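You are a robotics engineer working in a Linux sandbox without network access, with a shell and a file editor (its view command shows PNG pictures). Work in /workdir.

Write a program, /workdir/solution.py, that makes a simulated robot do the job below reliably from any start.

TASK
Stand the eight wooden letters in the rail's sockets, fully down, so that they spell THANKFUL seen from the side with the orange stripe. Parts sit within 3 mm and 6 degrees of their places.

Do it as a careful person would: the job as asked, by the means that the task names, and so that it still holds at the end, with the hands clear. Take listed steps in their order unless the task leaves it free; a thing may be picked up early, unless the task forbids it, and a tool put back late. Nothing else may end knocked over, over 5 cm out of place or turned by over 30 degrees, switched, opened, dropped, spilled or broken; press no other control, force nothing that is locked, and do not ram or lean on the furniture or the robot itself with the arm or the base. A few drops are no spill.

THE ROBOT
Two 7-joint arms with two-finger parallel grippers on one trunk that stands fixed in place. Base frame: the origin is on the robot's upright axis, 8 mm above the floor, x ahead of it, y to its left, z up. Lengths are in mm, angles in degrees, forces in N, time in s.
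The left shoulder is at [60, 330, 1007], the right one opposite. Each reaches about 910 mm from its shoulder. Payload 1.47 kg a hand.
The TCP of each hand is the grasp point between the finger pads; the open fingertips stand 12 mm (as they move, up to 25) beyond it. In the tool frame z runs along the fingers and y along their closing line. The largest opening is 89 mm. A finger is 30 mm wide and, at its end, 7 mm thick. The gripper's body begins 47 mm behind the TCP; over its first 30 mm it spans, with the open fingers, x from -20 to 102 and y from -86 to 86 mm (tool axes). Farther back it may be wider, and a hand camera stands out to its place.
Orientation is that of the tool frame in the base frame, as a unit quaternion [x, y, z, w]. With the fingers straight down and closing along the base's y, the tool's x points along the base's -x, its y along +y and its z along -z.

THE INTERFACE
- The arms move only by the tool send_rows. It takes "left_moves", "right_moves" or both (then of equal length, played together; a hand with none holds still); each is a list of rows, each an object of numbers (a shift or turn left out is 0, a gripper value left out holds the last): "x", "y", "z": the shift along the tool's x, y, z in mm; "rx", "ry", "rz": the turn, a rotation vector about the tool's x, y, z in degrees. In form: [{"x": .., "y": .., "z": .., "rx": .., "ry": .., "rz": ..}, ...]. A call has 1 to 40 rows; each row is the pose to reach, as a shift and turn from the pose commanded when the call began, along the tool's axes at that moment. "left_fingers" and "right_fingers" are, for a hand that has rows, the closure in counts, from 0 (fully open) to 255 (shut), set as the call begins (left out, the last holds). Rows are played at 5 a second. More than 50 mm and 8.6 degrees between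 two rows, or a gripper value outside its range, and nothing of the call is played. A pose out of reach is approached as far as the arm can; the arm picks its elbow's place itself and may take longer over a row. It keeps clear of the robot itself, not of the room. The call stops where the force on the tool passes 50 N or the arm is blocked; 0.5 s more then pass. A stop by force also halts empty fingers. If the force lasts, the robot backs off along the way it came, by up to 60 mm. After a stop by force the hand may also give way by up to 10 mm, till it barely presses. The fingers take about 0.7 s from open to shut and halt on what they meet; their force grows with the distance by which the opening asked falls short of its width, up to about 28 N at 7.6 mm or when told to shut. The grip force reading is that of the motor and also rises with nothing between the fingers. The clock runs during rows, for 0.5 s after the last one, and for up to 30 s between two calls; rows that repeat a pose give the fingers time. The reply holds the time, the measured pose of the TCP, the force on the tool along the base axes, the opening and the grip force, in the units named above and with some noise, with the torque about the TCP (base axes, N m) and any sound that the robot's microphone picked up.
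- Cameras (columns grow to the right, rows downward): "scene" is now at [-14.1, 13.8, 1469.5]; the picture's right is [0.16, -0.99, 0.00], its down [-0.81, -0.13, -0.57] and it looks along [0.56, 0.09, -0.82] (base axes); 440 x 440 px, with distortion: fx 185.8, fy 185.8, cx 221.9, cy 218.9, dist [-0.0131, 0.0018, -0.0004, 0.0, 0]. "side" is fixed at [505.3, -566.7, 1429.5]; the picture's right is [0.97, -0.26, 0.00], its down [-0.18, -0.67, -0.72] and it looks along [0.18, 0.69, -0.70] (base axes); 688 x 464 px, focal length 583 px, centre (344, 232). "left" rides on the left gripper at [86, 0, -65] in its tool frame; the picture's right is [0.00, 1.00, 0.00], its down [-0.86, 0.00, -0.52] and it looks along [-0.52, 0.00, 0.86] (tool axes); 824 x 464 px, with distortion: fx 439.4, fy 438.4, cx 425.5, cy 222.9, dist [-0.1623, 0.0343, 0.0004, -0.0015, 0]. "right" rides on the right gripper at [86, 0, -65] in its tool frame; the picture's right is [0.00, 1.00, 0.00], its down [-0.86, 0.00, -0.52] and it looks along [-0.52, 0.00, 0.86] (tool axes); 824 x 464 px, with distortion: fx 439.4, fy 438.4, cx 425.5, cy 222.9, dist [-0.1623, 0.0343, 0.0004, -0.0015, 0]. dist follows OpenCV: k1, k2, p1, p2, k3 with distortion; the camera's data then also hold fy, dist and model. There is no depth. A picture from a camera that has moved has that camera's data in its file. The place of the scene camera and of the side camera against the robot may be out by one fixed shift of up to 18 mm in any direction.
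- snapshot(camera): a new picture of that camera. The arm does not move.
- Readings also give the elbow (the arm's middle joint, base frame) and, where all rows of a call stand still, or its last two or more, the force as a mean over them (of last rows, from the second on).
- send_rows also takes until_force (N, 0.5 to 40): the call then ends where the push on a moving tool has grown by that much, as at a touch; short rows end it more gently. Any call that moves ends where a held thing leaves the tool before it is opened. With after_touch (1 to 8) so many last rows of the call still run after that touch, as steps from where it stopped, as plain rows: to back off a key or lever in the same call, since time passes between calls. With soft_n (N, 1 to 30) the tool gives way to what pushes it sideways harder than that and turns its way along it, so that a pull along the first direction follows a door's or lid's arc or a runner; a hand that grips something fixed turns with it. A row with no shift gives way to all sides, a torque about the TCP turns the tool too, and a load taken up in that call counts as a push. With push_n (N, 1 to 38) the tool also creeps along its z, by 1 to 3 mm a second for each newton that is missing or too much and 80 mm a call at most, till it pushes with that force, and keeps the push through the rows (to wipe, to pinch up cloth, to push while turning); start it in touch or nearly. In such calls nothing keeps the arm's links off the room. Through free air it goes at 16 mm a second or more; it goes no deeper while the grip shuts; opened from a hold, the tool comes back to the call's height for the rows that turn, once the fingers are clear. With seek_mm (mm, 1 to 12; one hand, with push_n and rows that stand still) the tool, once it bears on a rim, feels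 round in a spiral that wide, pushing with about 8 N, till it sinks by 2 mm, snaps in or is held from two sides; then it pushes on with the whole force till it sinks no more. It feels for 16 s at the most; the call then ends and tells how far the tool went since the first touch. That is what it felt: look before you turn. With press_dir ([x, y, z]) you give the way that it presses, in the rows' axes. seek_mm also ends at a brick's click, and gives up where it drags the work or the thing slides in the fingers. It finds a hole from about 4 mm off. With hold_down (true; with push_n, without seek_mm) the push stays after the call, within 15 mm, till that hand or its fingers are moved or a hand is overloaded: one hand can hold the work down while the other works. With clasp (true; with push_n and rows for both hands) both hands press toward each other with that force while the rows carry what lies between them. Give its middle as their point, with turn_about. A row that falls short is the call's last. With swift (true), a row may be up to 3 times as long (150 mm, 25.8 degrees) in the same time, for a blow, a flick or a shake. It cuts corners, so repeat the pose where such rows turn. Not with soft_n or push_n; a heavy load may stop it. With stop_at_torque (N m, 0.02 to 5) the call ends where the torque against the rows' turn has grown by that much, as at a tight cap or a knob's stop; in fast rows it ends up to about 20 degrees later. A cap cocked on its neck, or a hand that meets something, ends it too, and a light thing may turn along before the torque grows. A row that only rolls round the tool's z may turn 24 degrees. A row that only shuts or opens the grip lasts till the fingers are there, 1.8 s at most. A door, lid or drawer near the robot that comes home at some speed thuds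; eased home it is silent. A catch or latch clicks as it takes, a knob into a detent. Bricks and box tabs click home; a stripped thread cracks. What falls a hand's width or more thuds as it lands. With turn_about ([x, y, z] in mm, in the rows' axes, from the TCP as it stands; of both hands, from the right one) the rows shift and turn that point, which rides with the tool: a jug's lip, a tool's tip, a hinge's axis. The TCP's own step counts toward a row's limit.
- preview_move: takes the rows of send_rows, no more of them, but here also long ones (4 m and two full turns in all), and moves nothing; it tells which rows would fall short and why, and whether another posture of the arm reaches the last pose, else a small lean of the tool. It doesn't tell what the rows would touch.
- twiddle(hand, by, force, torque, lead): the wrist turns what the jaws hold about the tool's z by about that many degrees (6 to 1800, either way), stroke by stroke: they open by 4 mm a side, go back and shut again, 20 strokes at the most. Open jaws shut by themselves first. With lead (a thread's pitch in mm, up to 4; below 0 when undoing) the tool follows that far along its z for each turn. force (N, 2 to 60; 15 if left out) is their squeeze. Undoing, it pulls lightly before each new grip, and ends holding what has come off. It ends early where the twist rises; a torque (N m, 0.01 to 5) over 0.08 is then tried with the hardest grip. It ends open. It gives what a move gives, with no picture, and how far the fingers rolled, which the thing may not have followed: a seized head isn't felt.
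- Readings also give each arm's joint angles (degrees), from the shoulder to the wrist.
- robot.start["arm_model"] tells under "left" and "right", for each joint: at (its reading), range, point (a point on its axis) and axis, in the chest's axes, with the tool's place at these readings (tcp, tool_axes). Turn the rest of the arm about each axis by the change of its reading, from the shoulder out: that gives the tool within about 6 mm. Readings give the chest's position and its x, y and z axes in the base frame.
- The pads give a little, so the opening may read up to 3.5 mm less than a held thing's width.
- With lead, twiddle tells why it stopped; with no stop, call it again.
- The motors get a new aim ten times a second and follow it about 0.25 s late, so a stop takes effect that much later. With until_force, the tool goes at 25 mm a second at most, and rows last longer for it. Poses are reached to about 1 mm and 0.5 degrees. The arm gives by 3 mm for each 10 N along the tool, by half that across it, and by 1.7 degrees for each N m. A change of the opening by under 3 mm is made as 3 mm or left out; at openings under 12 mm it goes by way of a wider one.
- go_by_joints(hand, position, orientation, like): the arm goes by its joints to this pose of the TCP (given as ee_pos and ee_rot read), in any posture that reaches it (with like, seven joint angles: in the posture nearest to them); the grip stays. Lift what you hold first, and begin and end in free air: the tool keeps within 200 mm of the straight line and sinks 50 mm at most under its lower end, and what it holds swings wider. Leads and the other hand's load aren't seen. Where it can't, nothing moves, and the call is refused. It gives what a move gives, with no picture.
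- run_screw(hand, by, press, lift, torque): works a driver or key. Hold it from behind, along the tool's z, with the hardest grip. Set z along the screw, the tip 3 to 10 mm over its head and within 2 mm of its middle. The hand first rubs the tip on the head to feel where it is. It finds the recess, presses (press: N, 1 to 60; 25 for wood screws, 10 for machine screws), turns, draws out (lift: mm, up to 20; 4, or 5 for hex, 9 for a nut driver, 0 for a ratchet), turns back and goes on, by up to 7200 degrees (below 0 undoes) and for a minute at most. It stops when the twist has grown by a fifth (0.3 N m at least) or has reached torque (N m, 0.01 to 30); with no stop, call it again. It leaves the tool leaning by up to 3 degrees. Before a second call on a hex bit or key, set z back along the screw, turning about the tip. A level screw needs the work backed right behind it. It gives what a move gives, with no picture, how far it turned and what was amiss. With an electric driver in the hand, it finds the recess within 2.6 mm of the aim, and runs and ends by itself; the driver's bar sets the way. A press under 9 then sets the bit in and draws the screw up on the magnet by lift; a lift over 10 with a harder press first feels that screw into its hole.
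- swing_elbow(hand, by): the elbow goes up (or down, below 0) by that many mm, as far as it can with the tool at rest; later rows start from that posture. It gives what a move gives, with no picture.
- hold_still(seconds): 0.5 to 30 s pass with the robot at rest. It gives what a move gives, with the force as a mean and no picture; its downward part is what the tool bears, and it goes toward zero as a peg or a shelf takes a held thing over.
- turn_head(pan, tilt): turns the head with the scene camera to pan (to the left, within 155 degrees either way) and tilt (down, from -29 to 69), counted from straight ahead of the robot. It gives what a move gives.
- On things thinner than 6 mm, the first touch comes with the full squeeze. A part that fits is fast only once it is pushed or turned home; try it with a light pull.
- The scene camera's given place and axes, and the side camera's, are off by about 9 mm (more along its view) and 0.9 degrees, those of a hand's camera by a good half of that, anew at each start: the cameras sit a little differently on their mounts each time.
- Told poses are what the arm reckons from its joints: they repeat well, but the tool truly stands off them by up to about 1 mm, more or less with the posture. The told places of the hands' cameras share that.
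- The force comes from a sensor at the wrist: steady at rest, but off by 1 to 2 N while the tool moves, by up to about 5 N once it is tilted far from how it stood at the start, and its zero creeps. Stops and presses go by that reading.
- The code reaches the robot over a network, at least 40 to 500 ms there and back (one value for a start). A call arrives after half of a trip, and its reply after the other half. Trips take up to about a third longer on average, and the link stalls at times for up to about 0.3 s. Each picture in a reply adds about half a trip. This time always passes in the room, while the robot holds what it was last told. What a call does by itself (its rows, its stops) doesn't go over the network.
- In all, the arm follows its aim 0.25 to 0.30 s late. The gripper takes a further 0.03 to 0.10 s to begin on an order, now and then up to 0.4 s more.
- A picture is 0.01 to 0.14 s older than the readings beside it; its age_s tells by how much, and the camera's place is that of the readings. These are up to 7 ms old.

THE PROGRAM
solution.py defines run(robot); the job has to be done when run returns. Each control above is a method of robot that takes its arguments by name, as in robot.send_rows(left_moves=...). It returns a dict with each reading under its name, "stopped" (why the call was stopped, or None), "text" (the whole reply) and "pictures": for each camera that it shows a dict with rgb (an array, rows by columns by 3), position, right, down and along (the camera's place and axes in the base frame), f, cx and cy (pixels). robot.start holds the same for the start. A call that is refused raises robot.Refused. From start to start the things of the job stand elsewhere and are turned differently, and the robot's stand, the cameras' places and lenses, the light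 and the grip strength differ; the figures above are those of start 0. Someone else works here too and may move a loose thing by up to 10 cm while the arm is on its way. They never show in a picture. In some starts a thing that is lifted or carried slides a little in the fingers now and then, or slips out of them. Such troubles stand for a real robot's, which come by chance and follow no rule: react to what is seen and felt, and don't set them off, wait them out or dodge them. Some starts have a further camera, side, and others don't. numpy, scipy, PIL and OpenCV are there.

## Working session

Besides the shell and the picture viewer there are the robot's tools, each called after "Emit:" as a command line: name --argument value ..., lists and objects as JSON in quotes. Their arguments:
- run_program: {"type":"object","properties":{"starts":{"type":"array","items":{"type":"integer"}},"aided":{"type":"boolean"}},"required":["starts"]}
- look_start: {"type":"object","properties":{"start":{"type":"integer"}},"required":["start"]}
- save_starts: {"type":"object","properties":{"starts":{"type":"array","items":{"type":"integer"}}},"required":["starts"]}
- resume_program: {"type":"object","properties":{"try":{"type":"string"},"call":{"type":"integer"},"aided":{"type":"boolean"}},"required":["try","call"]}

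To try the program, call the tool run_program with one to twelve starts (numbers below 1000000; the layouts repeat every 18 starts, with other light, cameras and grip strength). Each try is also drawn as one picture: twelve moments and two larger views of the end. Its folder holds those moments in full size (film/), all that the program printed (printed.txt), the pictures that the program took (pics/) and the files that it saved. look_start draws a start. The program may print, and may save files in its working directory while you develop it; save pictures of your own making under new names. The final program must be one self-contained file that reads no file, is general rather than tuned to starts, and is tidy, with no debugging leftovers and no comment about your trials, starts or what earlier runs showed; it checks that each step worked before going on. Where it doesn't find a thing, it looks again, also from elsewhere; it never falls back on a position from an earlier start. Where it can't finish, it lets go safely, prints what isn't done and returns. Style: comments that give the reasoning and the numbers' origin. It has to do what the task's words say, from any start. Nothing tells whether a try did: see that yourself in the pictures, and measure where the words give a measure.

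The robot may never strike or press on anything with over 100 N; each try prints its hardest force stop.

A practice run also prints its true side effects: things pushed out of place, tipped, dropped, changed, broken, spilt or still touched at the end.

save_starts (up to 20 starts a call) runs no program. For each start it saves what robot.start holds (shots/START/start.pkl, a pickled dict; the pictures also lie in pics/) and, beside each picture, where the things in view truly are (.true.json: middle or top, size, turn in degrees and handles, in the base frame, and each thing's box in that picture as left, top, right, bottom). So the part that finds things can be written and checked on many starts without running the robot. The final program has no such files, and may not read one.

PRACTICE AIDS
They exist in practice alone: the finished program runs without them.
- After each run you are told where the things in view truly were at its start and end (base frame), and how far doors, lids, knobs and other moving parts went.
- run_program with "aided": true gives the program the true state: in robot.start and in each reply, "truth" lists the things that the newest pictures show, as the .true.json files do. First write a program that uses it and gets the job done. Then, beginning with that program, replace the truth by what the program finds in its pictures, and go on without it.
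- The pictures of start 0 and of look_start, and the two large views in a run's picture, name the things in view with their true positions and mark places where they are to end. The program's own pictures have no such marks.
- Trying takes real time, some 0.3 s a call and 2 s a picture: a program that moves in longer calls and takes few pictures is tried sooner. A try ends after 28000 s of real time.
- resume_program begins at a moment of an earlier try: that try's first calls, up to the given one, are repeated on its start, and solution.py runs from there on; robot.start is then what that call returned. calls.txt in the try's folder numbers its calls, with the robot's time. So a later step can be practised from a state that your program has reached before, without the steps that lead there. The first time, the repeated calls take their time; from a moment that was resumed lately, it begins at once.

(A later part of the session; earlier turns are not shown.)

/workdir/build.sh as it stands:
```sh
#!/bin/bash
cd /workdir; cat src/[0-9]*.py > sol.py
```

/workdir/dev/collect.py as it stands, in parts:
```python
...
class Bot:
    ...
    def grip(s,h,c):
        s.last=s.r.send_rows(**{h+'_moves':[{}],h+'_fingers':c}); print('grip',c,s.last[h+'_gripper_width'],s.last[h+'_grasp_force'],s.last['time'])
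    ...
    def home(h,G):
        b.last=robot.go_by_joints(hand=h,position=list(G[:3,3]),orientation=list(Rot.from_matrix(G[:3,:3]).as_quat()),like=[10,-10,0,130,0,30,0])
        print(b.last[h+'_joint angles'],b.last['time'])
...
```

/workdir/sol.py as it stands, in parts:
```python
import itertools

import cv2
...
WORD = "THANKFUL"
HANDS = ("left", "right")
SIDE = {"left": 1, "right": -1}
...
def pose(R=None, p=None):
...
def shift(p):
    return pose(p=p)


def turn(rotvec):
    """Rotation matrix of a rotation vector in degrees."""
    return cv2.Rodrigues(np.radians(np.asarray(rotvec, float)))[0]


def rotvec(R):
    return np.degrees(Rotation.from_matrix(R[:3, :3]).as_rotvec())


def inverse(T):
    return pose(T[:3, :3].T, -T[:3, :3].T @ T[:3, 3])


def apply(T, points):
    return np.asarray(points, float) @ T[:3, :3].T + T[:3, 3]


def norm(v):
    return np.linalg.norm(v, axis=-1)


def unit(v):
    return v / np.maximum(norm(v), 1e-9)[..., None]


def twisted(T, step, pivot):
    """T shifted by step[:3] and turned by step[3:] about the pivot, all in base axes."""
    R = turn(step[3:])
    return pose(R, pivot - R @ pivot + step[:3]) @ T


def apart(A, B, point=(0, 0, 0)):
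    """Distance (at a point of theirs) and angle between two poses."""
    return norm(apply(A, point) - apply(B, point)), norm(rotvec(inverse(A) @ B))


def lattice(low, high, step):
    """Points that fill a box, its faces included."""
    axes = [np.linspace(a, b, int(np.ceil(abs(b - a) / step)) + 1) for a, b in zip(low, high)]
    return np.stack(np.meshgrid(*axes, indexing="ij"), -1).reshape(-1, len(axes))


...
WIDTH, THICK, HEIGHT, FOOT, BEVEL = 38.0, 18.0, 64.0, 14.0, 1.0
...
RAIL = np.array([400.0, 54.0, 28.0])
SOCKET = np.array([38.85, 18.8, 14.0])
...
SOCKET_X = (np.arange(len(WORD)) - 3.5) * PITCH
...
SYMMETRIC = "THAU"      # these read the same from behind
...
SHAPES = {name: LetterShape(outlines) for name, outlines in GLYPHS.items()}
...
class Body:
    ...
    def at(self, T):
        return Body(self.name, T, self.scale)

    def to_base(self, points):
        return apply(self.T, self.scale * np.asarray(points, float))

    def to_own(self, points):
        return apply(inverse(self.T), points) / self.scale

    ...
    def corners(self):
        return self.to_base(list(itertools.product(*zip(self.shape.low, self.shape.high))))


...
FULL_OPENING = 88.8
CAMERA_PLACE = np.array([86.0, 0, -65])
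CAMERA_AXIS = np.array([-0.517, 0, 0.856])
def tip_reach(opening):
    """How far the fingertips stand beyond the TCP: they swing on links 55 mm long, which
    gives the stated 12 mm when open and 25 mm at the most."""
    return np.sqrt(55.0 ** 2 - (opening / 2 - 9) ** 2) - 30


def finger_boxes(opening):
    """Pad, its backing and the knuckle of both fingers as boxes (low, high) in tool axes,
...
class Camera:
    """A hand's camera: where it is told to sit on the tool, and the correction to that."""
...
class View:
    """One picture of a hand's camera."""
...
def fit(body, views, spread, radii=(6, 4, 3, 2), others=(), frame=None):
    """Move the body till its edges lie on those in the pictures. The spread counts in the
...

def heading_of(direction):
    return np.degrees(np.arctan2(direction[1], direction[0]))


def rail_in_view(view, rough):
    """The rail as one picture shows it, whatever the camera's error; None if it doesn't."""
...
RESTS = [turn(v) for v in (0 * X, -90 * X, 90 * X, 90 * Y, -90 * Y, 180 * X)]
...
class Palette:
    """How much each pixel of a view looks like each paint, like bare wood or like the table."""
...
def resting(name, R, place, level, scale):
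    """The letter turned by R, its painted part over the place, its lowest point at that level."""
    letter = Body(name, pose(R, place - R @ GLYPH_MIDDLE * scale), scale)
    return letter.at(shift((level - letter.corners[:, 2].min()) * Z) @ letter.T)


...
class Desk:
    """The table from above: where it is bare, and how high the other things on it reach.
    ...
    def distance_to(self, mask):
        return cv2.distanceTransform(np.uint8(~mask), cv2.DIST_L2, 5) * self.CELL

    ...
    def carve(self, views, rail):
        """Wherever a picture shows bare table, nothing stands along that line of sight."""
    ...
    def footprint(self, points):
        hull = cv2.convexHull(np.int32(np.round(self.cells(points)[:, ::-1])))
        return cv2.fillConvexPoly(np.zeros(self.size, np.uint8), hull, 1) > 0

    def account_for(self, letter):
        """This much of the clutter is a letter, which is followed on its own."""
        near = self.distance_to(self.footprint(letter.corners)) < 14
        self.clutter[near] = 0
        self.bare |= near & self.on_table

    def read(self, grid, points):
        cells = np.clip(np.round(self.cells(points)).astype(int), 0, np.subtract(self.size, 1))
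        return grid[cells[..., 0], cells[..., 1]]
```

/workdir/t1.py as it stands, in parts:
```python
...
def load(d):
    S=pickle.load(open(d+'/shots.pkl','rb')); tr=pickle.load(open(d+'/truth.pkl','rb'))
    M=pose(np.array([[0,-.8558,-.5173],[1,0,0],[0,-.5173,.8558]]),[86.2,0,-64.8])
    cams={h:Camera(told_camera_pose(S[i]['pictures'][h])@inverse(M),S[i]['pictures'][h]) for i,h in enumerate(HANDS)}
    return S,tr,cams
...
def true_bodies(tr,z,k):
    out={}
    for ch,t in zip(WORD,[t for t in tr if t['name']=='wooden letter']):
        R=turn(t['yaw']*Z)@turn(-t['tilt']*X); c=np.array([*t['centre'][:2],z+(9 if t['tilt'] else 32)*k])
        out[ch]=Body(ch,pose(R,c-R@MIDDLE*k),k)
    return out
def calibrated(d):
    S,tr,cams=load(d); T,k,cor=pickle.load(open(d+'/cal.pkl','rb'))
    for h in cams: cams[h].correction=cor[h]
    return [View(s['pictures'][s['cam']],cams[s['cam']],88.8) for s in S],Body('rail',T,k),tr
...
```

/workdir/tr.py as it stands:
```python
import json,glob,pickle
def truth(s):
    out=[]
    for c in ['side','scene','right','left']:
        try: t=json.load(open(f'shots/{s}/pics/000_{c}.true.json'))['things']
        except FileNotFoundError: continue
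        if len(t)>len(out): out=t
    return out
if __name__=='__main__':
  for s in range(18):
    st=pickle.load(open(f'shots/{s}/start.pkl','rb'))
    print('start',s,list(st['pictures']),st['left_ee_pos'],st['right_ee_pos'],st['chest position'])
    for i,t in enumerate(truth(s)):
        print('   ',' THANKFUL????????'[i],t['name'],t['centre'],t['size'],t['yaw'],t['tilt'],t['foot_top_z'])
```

View /workdir/v/a.png

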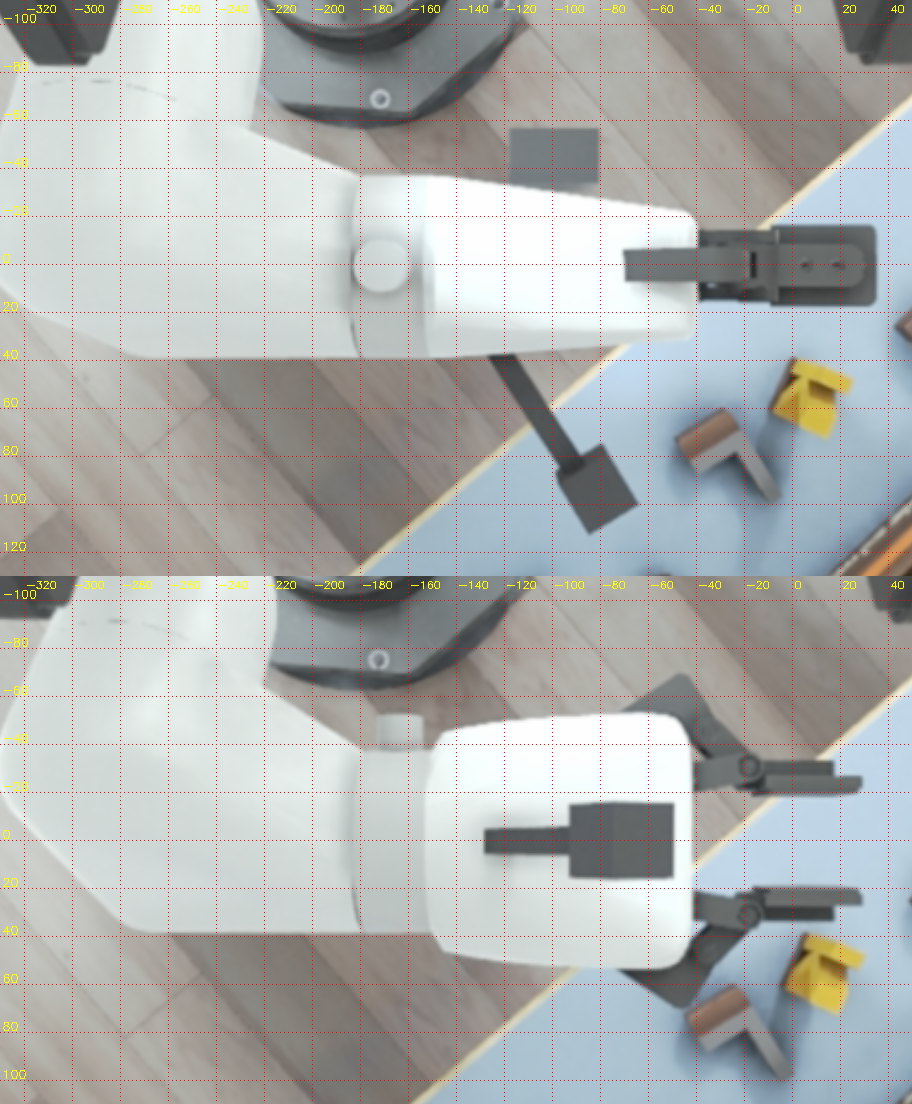

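View /workdir/v/b.png

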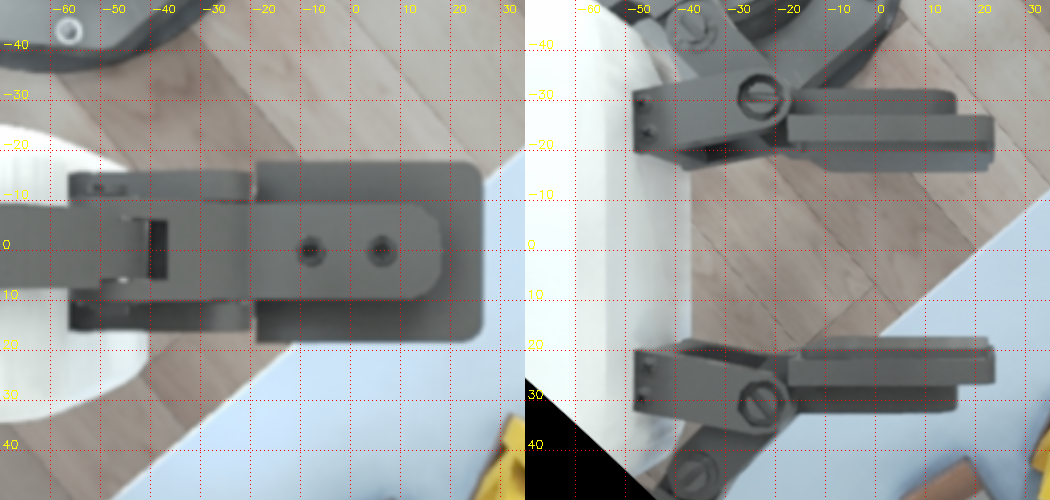

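```bash
cd /workdir && python3 - <<'E'
s=open('src/10_shapes.py').read()
s+='''

# The rest of the hand, measured likewise: links, housing, side box, camera, its strut, flange,
# and the wrist, which may bulge to any side.
HAND_POINTS = np.concatenate([lattice(low, high, step) for low, high, step in (
    ((-9, -62, -45), (9, 62, -34), 9), ((-9, -80, -78), (9, 80, -45), 9),
    ((-27, -56, -90), (36, 56, -43), 9), ((-60, -40, -120), (-30, 40, -78), 14),
    ((72, -16, -102), (114, 16, -62), 11), ((38, -8, -128), (72, 8, -95), 17),
    ((-40, -56, -230), (40, 56, -90), 20), ((-100, -100, -260), (100, 100, -230), 30))])


def hand_points(opening):
    return np.concatenate([HAND_POINTS] + [lattice(*box, 7) for box in finger_boxes(opening)])
'''
open('src/10_shapes.py','w').write(s)
E
cat > src/50_arm.py <<'E'


# ---------------------------------------------------------------- the arms

class Mishap(Exception):
    """A step didn't go as planned, so what is known of the table has to be checked."""


def facing(heading, lean):
    """Fingers down, leaning toward the heading, with the camera on that side."""
    return turn(heading * Z) @ turn(-lean * Y) @ np.diag([1.0, -1, -1])


class Arm:
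    WRIST_BACK, WRIST_ASIDE = 247.0, 76.0       # from the TCP to the wrist, by the arm model
    LONGEST = 634.0                             # shoulder to wrist; 649 with a straight elbow
    PLAIN_POSTURE = [10, -10, 0, 130, 0, 30, 0]  # elbow up, wrist unrolled: reaches farthest

    def __init__(self, robot, hand):
        self.robot, self.hand, self.side = robot, hand, SIDE[hand]
        start = robot.start
        self.note(start)
        self.camera = Camera(self.T, start["pictures"][hand])
        self.shoulder = (start["chest position"]
                         + np.dot(start["arm_model"][hand]["point"][0], start["chest axes"]))
        # Both lie high over the floor in front of the table; the berth is out of the other's way.
        self.home = pose(facing(0, 25), self.shoulder + (420, -50 * self.side, 55))
        self.berth = pose(facing(0, 15), self.shoulder + (360, 120 * self.side, 25))

    def note(self, reply):
        """Take over a reply's readings; True if its call ran to the end."""
        self.T = pose(Rotation.from_quat(reply[self.hand + "_ee_rot"]).as_matrix(),
                      reply[self.hand + "_ee_pos"])
        self.opening = reply[self.hand + "_gripper_width"]
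        self.joints = reply[self.hand + "_joint angles"]
        trace('   ', self.hand[0], reply['time'], self.T[:3, 3], self.opening, reply[self.hand + '_ft_force'], np.int32(self.joints), reply['stopped'] or '')  #DEV
        return not reply["stopped"]

    def wrist(self, T):
        return T[..., :3, 3] - self.WRIST_BACK * T[..., :3, 2] - self.shoulder

    def roll(self, T):
        """The arm's heading, and how far from it the camera's side is turned, the lean undone.
        The last joint can't pass the place where the camera faces the shoulder."""
        x, z = T[..., :3, 0], T[..., :3, 2]
        heading = heading_of(self.wrist(T))
        return heading, (heading_of(x + z * x[..., 2:] / (1 - z[..., 2:])) - heading + 180) % 360 - 180

    def strain(self, T):
        """For any number of tool poses: 0 if easy, toward 1 near a limit, infinite beyond it."""
        wrist, z = self.wrist(T), T[..., :3, 2]
        along = (wrist * z).sum(-1)
        stretch = np.hypot(along, norm(wrist - along[..., None] * z) - self.WRIST_ASIDE)
        shares = np.stack([np.maximum(stretch - 560, 0) / (self.LONGEST - 560),
                           np.maximum(400 - stretch, 0) / 170, np.abs(self.roll(T)[1]) / 140])
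        return np.where(shares.max(0) > 1, np.inf, 0.4 * (shares ** 4).sum(0))

    def glide(self, start, goal, pace):
        """Poses from start to goal, at most pace mm apart, rolling the way the wrist can."""
        spins = [sum(self.roll(T)) for T in (start, goal)]
        leans = [unit(np.cross(T[:3, 2], Z)) * np.degrees(np.arccos(min(1, -T[2, 2])))
                 for T in (start, goal)]
        angle = abs(spins[1] - spins[0]) + norm(leans[1] - leans[0])
        count = int(max(apart(start, goal)[0] / pace, angle / min(pace, 8))) + 1
        steps = [np.linspace(*ends, count + 1)[1:] for ends in (leans, spins, (start[:3, 3], goal[:3, 3]))]
        return [pose(turn(lean) @ facing(spin, 0), place) for lean, spin, place in zip(*steps)]

    def rows(self, path):
        rows, last = [], np.zeros(3)
        for T in inverse(self.T) @ np.array(path):
            short = rotvec(T)
            last = min(short, short - 360 * unit(short), key=lambda v: norm(v - last))
            rows.append(dict(zip(("x", "y", "z", "rx", "ry", "rz"), np.r_[T[:3, 3], last].tolist())))
        return {self.hand + "_moves": rows}

    def can_follow(self, path):
        thinned = path[::-(len(path) // 40 + 1)][::-1]
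        text = self.robot.preview_move(**self.rows(thinned))["text"]
        if "fall short" in text: trace('preview', text)  #DEV
        return "fall short" not in text

    def follow(self, path, **options):
        """Play the path, under half a turn a call; False if it was stopped."""
        return all(self.note(self.robot.send_rows(**self.rows(path[i:i + 20]), **options))
                   for i in range(0, len(path), 20))

    def move(self, goal, pace=20):
        return self.follow(self.glide(self.T, goal, pace) + [goal])

    def feel(self, goal, pace, force):
        """Go toward the goal till the push grows by this force; True if it met something."""
        return not self.follow(self.glide(self.T, goal, pace) + [goal], until_force=force)

    def home_in(self, goal, point):
        """A move ends up to 1 mm off; repeat it till this point of the tool is plumb over its aim."""
        for _ in range(4):
            self.move(goal, 5)
            if norm((apply(self.T, point) - apply(goal, point))[:2]) < 0.35:
                return

    def set_opening(self, opening):
        counts = int(np.clip(round(255 * (1 - opening / FULL_OPENING)), 0, 255))
        self.follow([self.T] * (3 + int(abs(opening - self.opening) / 25)), **{self.hand + "_fingers": counts})

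    @property
    def tangled(self):
        """Rows can wind the upper arm or the wrist into postures that reach less far."""
        return abs(self.joints[2]) > 70 or abs(self.joints[4]) > 100

    def untangle(self):
        arrived = self.note(self.robot.go_by_joints(
            hand=self.hand, position=self.home[:3, 3].tolist(), like=self.PLAIN_POSTURE,
            orientation=Rotation.from_matrix(self.home[:3, :3]).as_quat().tolist()))
        if not arrived:
            raise Mishap(f"the {self.hand} arm was stopped on its way home")

    def viewpoint(self, target, heading, lean, distance):
        """The tool pose that aims the camera at the target, leaning more where reach needs it."""
        for lean in range(lean, 76, 3):
            R = facing(heading, lean)
            T = pose(R, target - R @ (CAMERA_PLACE + distance * CAMERA_AXIS))
            if self.strain(T) < 0.3 or norm(self.wrist(T)) < self.LONGEST:
                return T
        return None

    def look(self):
        picture = self.robot.snapshot(camera=self.hand)["pictures"][self.hand]
        keep(self, picture)  #DEV
        return View(picture, self.camera, self.opening)
E
cat > src/60_plan.py <<'E'


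# ---------------------------------------------------------------- what is where

class Scene:
    """The rail, the letters that have been found, and the map of everything else."""

    def __init__(self, rail):
        self.rail, self.desk, self.letters = rail, Desk(rail), {}

    def bodies(self, without=None):
        return [self.rail] + [letter for name, letter in self.letters.items() if name != without]

    def seats(self, name):
        """The letter's right poses. The reader looks along the rail's y, so x runs with the word."""
        floor = self.rail.to_base((SOCKET_X[WORD.index(name)], 0, RAIL[2] - SOCKET[2]))
        return [pose(self.rail.T[:3, :3] @ turn(yaw * Z), floor)
                for yaw in ((0, 180) if name in SYMMETRIC else (0,))]

    def seated(self, name):
        """The task allows 3 mm and 6 degrees; some of that is kept for the cameras' error."""
        return name in self.letters and any(
            np.less(apart(self.letters[name].T, seat, FOOT / 2 * Z), (2.2, 5)).all()
            for seat in self.seats(name))

    def move_rail(self, rail):
        """What sits in the rail goes with it."""
        for name in list(filter(self.seated, WORD)):
            self.letters[name] = self.letters[name].at(rail.T @ inverse(self.rail.T) @ self.letters[name].T)
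        self.rail = rail

    def gap(self, points, without):
        """How near the points come to anything that stands on the table."""
        heights = self.desk.read(self.desk.clutter, points)
        gaps = [(points[:, 2] - self.desk.level - heights)[heights > 0].min(initial=99)]
        for body in self.bodies(without):
            own = body.to_own(points)
            gaps.append(body.scale * norm(own - np.clip(own, body.shape.low, body.shape.high)).min())
        return min(gaps)

    def heights(self, without):
        """The map's heights with the rail and the letters drawn in."""
        heights = self.desk.clutter.copy()
        for body in self.bodies(without):
            cells = self.desk.footprint(body.corners)
            heights[cells] = np.maximum(heights[cells], body.corners[:, 2].max() - self.desk.level)
        return heights

    def free_spots(self, name):
        """Roomy places in front of the rail to set this letter down, each with a cost."""
        desk = self.desk
        room = np.minimum(desk.distance_to(self.heights(name) > 0), desk.distance_to(~desk.on_table) - 10)
        room[(desk.local[..., 1] > 0) | ~desk.bare] = 0
        detour = sum(norm(desk.points - place)
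                     for place in (self.letters[name].centre, self.seats(name)[0][:3, 3]))
        # A lying letter reaches 37 mm from its middle, and the fingers need room beside it.
        cost = np.where(room > 30, detour / 1500 + np.square(np.maximum(70 - room, 0) / 45), np.inf)
        for _ in range(10):
            cell = np.unravel_index(cost.argmin(), cost.shape)
            if np.isfinite(cost[cell]):
                yield desk.points[cell], cost[cell]
                cost[norm(desk.points - desk.points[cell]) < 55] = np.inf


# ---------------------------------------------------------------- grips and plans

class Grip:
    """The tool's pose in a letter's frame, and the width between the pads."""

    def __init__(self, T, width, cost=0.0, for_socket=False):
        self.T, self.width, self.cost, self.for_socket = T, width, cost, for_socket
        self.opening = width + 14       # on the way in: ample for an error of 2 mm, yet slim
        self.points = np.r_[hand_points(self.opening), hand_points(width)[len(HAND_POINTS):]]

    @property
    def by_flanks(self):
        return abs(self.T[0, 1]) > 0.7


def grip_table(scale):
    """Each grip as: the axis that it leans along, its lean, the camera's side (1 up, -1 down),
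    where the fingertips end (along that axis, height), its cost, and whether it suits a socket."""
    top, face = HEIGHT * scale, THICK / 2 * scale
    for lean in (0, 10, 20, 28, 36, 45, 54, 70, 90, 105, 120, 135):
        sin, cos = np.sin(np.radians(lean)), np.cos(np.radians(lean))
        if lean <= 36:
            # By the faces is the firmest hold, but in the rail it can't lean forward to reach far.
            yield X, lean, 1, (13 * sin, top - 22), 0.004 * abs(lean - 20), True
            # By the flanks it can. Only the bare pad fits the 9 mm between two letters, so its
            # backing, which ends in a circle of 8 mm round a point 15.5 mm up, stays above them.
            yield Y, lean, 1, (17 * sin, top + 7 - 15.5 * cos), 0.4, True
        for camera in (1, -1):
            if lean <= 28:
                yield X, lean, camera, (13 * sin, top - 26), 0.0, False
                yield Y, lean, camera, (10 * sin, top - 18), 0.15, False
            else:
                # For letters that lie: the pad's leading corner stays 3 mm off the table.
                for height in (top - 14, 15):
                    yield X, lean, camera, (2 * face - 5 - 16 * abs(cos), height), 0.1, False
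                    yield Y, lean, camera, (face - 3 - 16 * abs(cos), height), 0.15, False


def grips_for(name, scale):
    grips, outline = [], scale * SHAPES[name].points
    for (axis, lean, camera, (offset, height), cost, for_socket), sign in itertools.product(
            grip_table(scale), (1, -1)):
        R = facing(heading_of(sign * axis), lean) @ np.diag([camera, camera, 1])
        tips = pose(R, sign * offset * axis + height * Z)
        x, y, z = apply(inverse(tips), outline).T
        between = (np.abs(x) < 15) & (z < 0)
        if between.sum() < 12:
            continue
        low, high = y[between].min(), y[between].max()
        # What bears on a point or a short line, like the A's slopes, may swivel.
        bearing = min((between & (z > -38) & (np.abs(y - end) < 0.3)).sum() for end in (low, high))
        if bearing:
            T = tips @ shift((0, (low + high) / 2, -tip_reach(high - low)))
            grips.append(Grip(T, high - low, cost + 0.5 / np.sqrt(bearing), for_socket))
    return grips


def crowding(scene, letter, grip, in_socket):
    """The cost of holding the letter so at its pose: infinite where hand or letter don't fit."""
    points = grip.points
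    if in_socket:       # the pads are laid out to pass the neighbours
        points = points[points[:, 2] < -10]
    gap = scene.gap(apply(letter.T @ grip.T, points), letter.name)
    return np.inf if gap < 1.5 else 0.6 * max(1 - gap / 12, 0) ** 2


def table_poses(scene, name):
    """Where the letter could be set down for a new grip, each with a cost."""
    letter = scene.letters[name]
    rests = RESTS[:1] if letter.T[2, 2] > 0.99 else RESTS[:5]
    for (spot, cost), rest, yaw in itertools.product(scene.free_spots(name), rests, range(0, 360, 15)):
        yield resting(name, turn(yaw * Z) @ rest, spot, scene.desk.level, letter.scale).T, cost


Step = collections.namedtuple("Step", "cost name arm grip goal into_socket")


def plan(scene, name, arms, grips, shunned, most_moves, held=None):
    """The first step of the cheapest chain of picks and places that seats the letter, or None.
    Poses of the letter are linked by the grips that an arm can take at both. If it is held
    already (arm, grip), the chain begins by setting it down on the table."""
    letter, seats = scene.letters[name], scene.seats(name)
    stops = [(letter.T, 0)] + [(seat, 0) for seat in seats]
    stops += list(table_poses(scene, name)) if most_moves > 1 else []
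    poses, tolls = map(np.array, zip(*stops))
    is_seat = (0 < np.arange(len(poses))) & (np.arange(len(poses)) <= len(seats))
    in_socket = is_seat.copy()
    in_socket[0] = not held and scene.gap(letter.to_base([FOOT / 2 * Z]), name) == 0
    grips = grips + [held[1]] if held else grips

    tools = poses[:, None] @ np.array([grip.T for grip in grips])
    upright = -tools[..., 2, 2]
    lowest = np.stack([(tools[:, k, 2, :3] @ grip.points.T).min(1) for k, grip in enumerate(grips)], 1)
    # Beyond a lean of 55 degrees the forearm comes down among the things on the table.
    usable = (upright > 0.57) & (lowest + tools[..., 2, 3] > scene.desk.level + 1)
    usable[in_socket] &= [grip.for_socket for grip in grips]
    cost = np.full((*usable.shape, len(arms)), np.inf)
    cost[usable] = np.stack([arm.strain(tools[usable]) + 1.5 * (1 - upright[usable]) ** 2 for arm in arms], 1)
    cost[0] += [[0.5 * shunned[arm, grip] for arm in arms] for grip in grips]
    checked = ~np.isfinite(cost).any(-1)
    if held:
        cost[0], checked[0] = np.inf, True
        cost[0, -1, arms.index(held[0])] = 0
    fares = 1 + np.array([[grip.cost] for grip in grips])

    # Room is dear to check, so on the table that is done only for the chain that leads.
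    doubtful = np.argwhere(~checked[:1 + len(seats)])
    while True:
        for stop, k in doubtful:
            cost[stop, k] += crowding(scene, letter.at(poses[stop]), grips[k], in_socket[stop])
            checked[stop, k] = True
        to_go = [np.where(is_seat, 0, np.inf)]
        onward = []
        for _ in range(most_moves):
            onward.append(fares + (cost + to_go[-1][:, None, None]).min(0))
            to_go.append(np.where(is_seat, 0, tolls + (cost + onward[-1]).min((1, 2))))
        if not np.isfinite(to_go[-1][0]):
            return None
        chain, stop = [], 0
        for moves_left in reversed(range(most_moves)):
            if not is_seat[stop]:
                k, a = np.unravel_index((cost[stop] + onward[moves_left]).argmin(), cost.shape[1:])
                chain.append((stop, k, a, (cost[:, k, a] + to_go[moves_left]).argmin()))
                stop = chain[-1][-1]
        doubtful = {(stop, k) for start, k, _, end in chain for stop in (start, end) if not checked[stop, k]}
        if not doubtful:
            _, k, a, end = chain[0]
            trace('  plan', name, round(to_go[-1][0], 2), [describe(arms[a], grips[k], poses[s], poses[e]) for s, k, a, e in chain])  #DEV
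            return Step(to_go[-1][0], name, arms[a], grips[k], poses[end], is_seat[end])
E
python3 - <<'E'
import re
p='/workdir/src/'
s=open(p+'10_shapes.py').read()
s=s.replace("import itertools\n","import collections\nimport itertools\n")
s=s.replace('''def twisted(''','''def heading_of(direction):
    return np.degrees(np.arctan2(direction[..., 1], direction[..., 0]))


def twisted(''')
open(p+'10_shapes.py','w').write(s)
s=open(p+'20_vision.py').read()
s=s.replace('''def heading_of(direction):
    return np.degrees(np.arctan2(direction[1], direction[0]))


''','')
open(p+'20_vision.py','w').write(s)
E
cat > src/90_dev.py <<'E'


import pickle, time
np.set_printoptions(precision=2, suppress=True, linewidth=200)
LOG = []
TRACE_FILE = ['log.txt']
COUNT = [0]
def trace(*a):
    s = ' '.join(f'{x:.2f}' if isinstance(x, float) else str(x) for x in a)
    if TRACE_FILE[0] is None: print(s)
    elif TRACE_FILE[0]: open(TRACE_FILE[0], 'a').write(s + '\n')
def keep(arm, picture):
    COUNT[0] += 1
    d = dict(picture, rgb=cv2.imencode('.png', np.asarray(picture['rgb']))[1], hand=arm.hand, opening=arm.opening, told=arm.camera.told, correction=arm.camera.correction, table=arm.camera.table_colour)
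    sc = JOB[0].scene if JOB else None
    if sc: d.update(rail=(sc.rail.T, sc.rail.scale), letters={n: b.T for n, b in sc.letters.items()})
    pickle.dump(d, open('views.pkl', 'ab'))
    trace('  picture', COUNT[0] - 1)
JOB = []
def describe(arm, grip, A, B):
    lean = np.degrees(np.arccos(np.clip(-grip.T[2, 2], -1, 1)))
    f = lambda T: '%.0f,%.0f/t%.0f r%.0f' % (*T[:2, 3], np.degrees(np.arccos(min(1, -T[2, 2]))), arm.roll(T)[1])
    return f"{arm.hand[0]} {'W' if grip.by_flanks else 'T'}{lean:.0f} {f(A @ grip.T)}>{f(B @ grip.T)}"
E
./build.sh; cat > t5.py <<'E'
# offline planning on all layouts with true poses
from t1 import *
import sol,collections
from tr import truth
sol.TRACE_FILE[0]=''
class Fake: pass
dirs={int(d[14:])%18:d for d in glob.glob('runs/005_*')}
for s in map(int,sys.argv[1:]):
    V,rail,tr=calibrated(dirs[s]);B=true_bodies(tr,rail.T[2,3],rail.scale)
    r=Fake();r.start=pickle.load(open(f'shots/{s}/start.pkl','rb'));arms=[Arm(r,h) for h in HANDS]
    sc=Scene(rail)
    for v in V: v.palette=Palette(v,sc.desk.front)
    sc.desk.carve(V,rail); sc.letters=B
    for b in B.values(): sc.desk.account_for(b)
    G={n:grips_for(n,rail.scale) for n in WORD};t=time.time();out=[]
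    while not all(map(sc.seated,WORD)):
        todo=[n for n in WORD if not sc.seated(n)]
        for m in (1,4):
            P=[p for p in (plan(sc,n,arms,G[n],collections.Counter(),m) for n in todo) if p and (m>1 or p.cost<2.3)]
            if P: break
        if not P: out.append('STUCK %s'%todo);break
        p=min(P,key=lambda p:p.cost)
        out.append(f"{p.name}{p.cost:.1f} "+(describe(p.arm,p.grip,sc.letters[p.name].T,p.goal) if not p.into_socket else describe(p.arm,p.grip,p.goal,p.goal)[:5]))
        sc.letters[p.name]=sc.letters[p.name].at(p.goal)
    print(s,len(out),round(time.time()-t),'s:',' | '.join(out))
E
python3 t5.py 0 4 5
```

```text
0 14 8 s: A1.3 l T36 | N1.6 l T28 | F1.7 r W36 | K1.8 l W36 | T2.6 r T10 708,-250/t10 r21>662,-66/t10 r-41 | T1.1 l T20 | U3.1 l T10 680,302/t10 r-3>686,93/t10 r-26 | U1.7 r W36 | H4.3 l W105 654,165/t15 r33>646,246/t15 r-88 | H2.9 l W54 646,194/t36 r-64>626,206/t54 r60 | H1.2 l T20 | L4.9 r W105 649,12/t15 r-31>649,-3/t15 r50 | L3.5 l W54 650,52/t36 r87>679,-0/t54 r38 | L1.7 r W36
4 12 6 s: U1.2 r T20 | N1.2 l T20 | A1.3 r T20 | F1.3 r T10 | K1.4 r T10 | T1.6 r T28 | H4.3 r W90 530,15/t0 r-64>584,67/t0 r83 | H2.8 l W45 560,108/t45 r-50>562,61/t45 r-75 | H1.2 l T10 | L4.3 r W90 590,-47/t0 r-30>553,-59/t0 r61 | L2.9 r W54 553,-45/t36 r49>546,-60/t54 r-63 | L1.2 r T20
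5 13 6 s: T1.2 r T20 | A1.2 r T20 | F1.3 r T28 | U1.6 l W28 | K1.8 l W36 | N2.6 l T10 682,70/t10 r78>646,101/t10 r-88 | N1.2 r T20 | H4.5 r W105 639,10/t15 r-63>616,-4/t15 r33 | H3.0 l W54 626,14/t36 r77>633,-29/t54 r-18 | H1.2 r T20 | L4.9 l W105 622,-144/t15 r27>641,69/t15 r-87 | L3.3 r W45 640,5/t45 r58>623,19/t45 r-91 | L1.6 l W28
```

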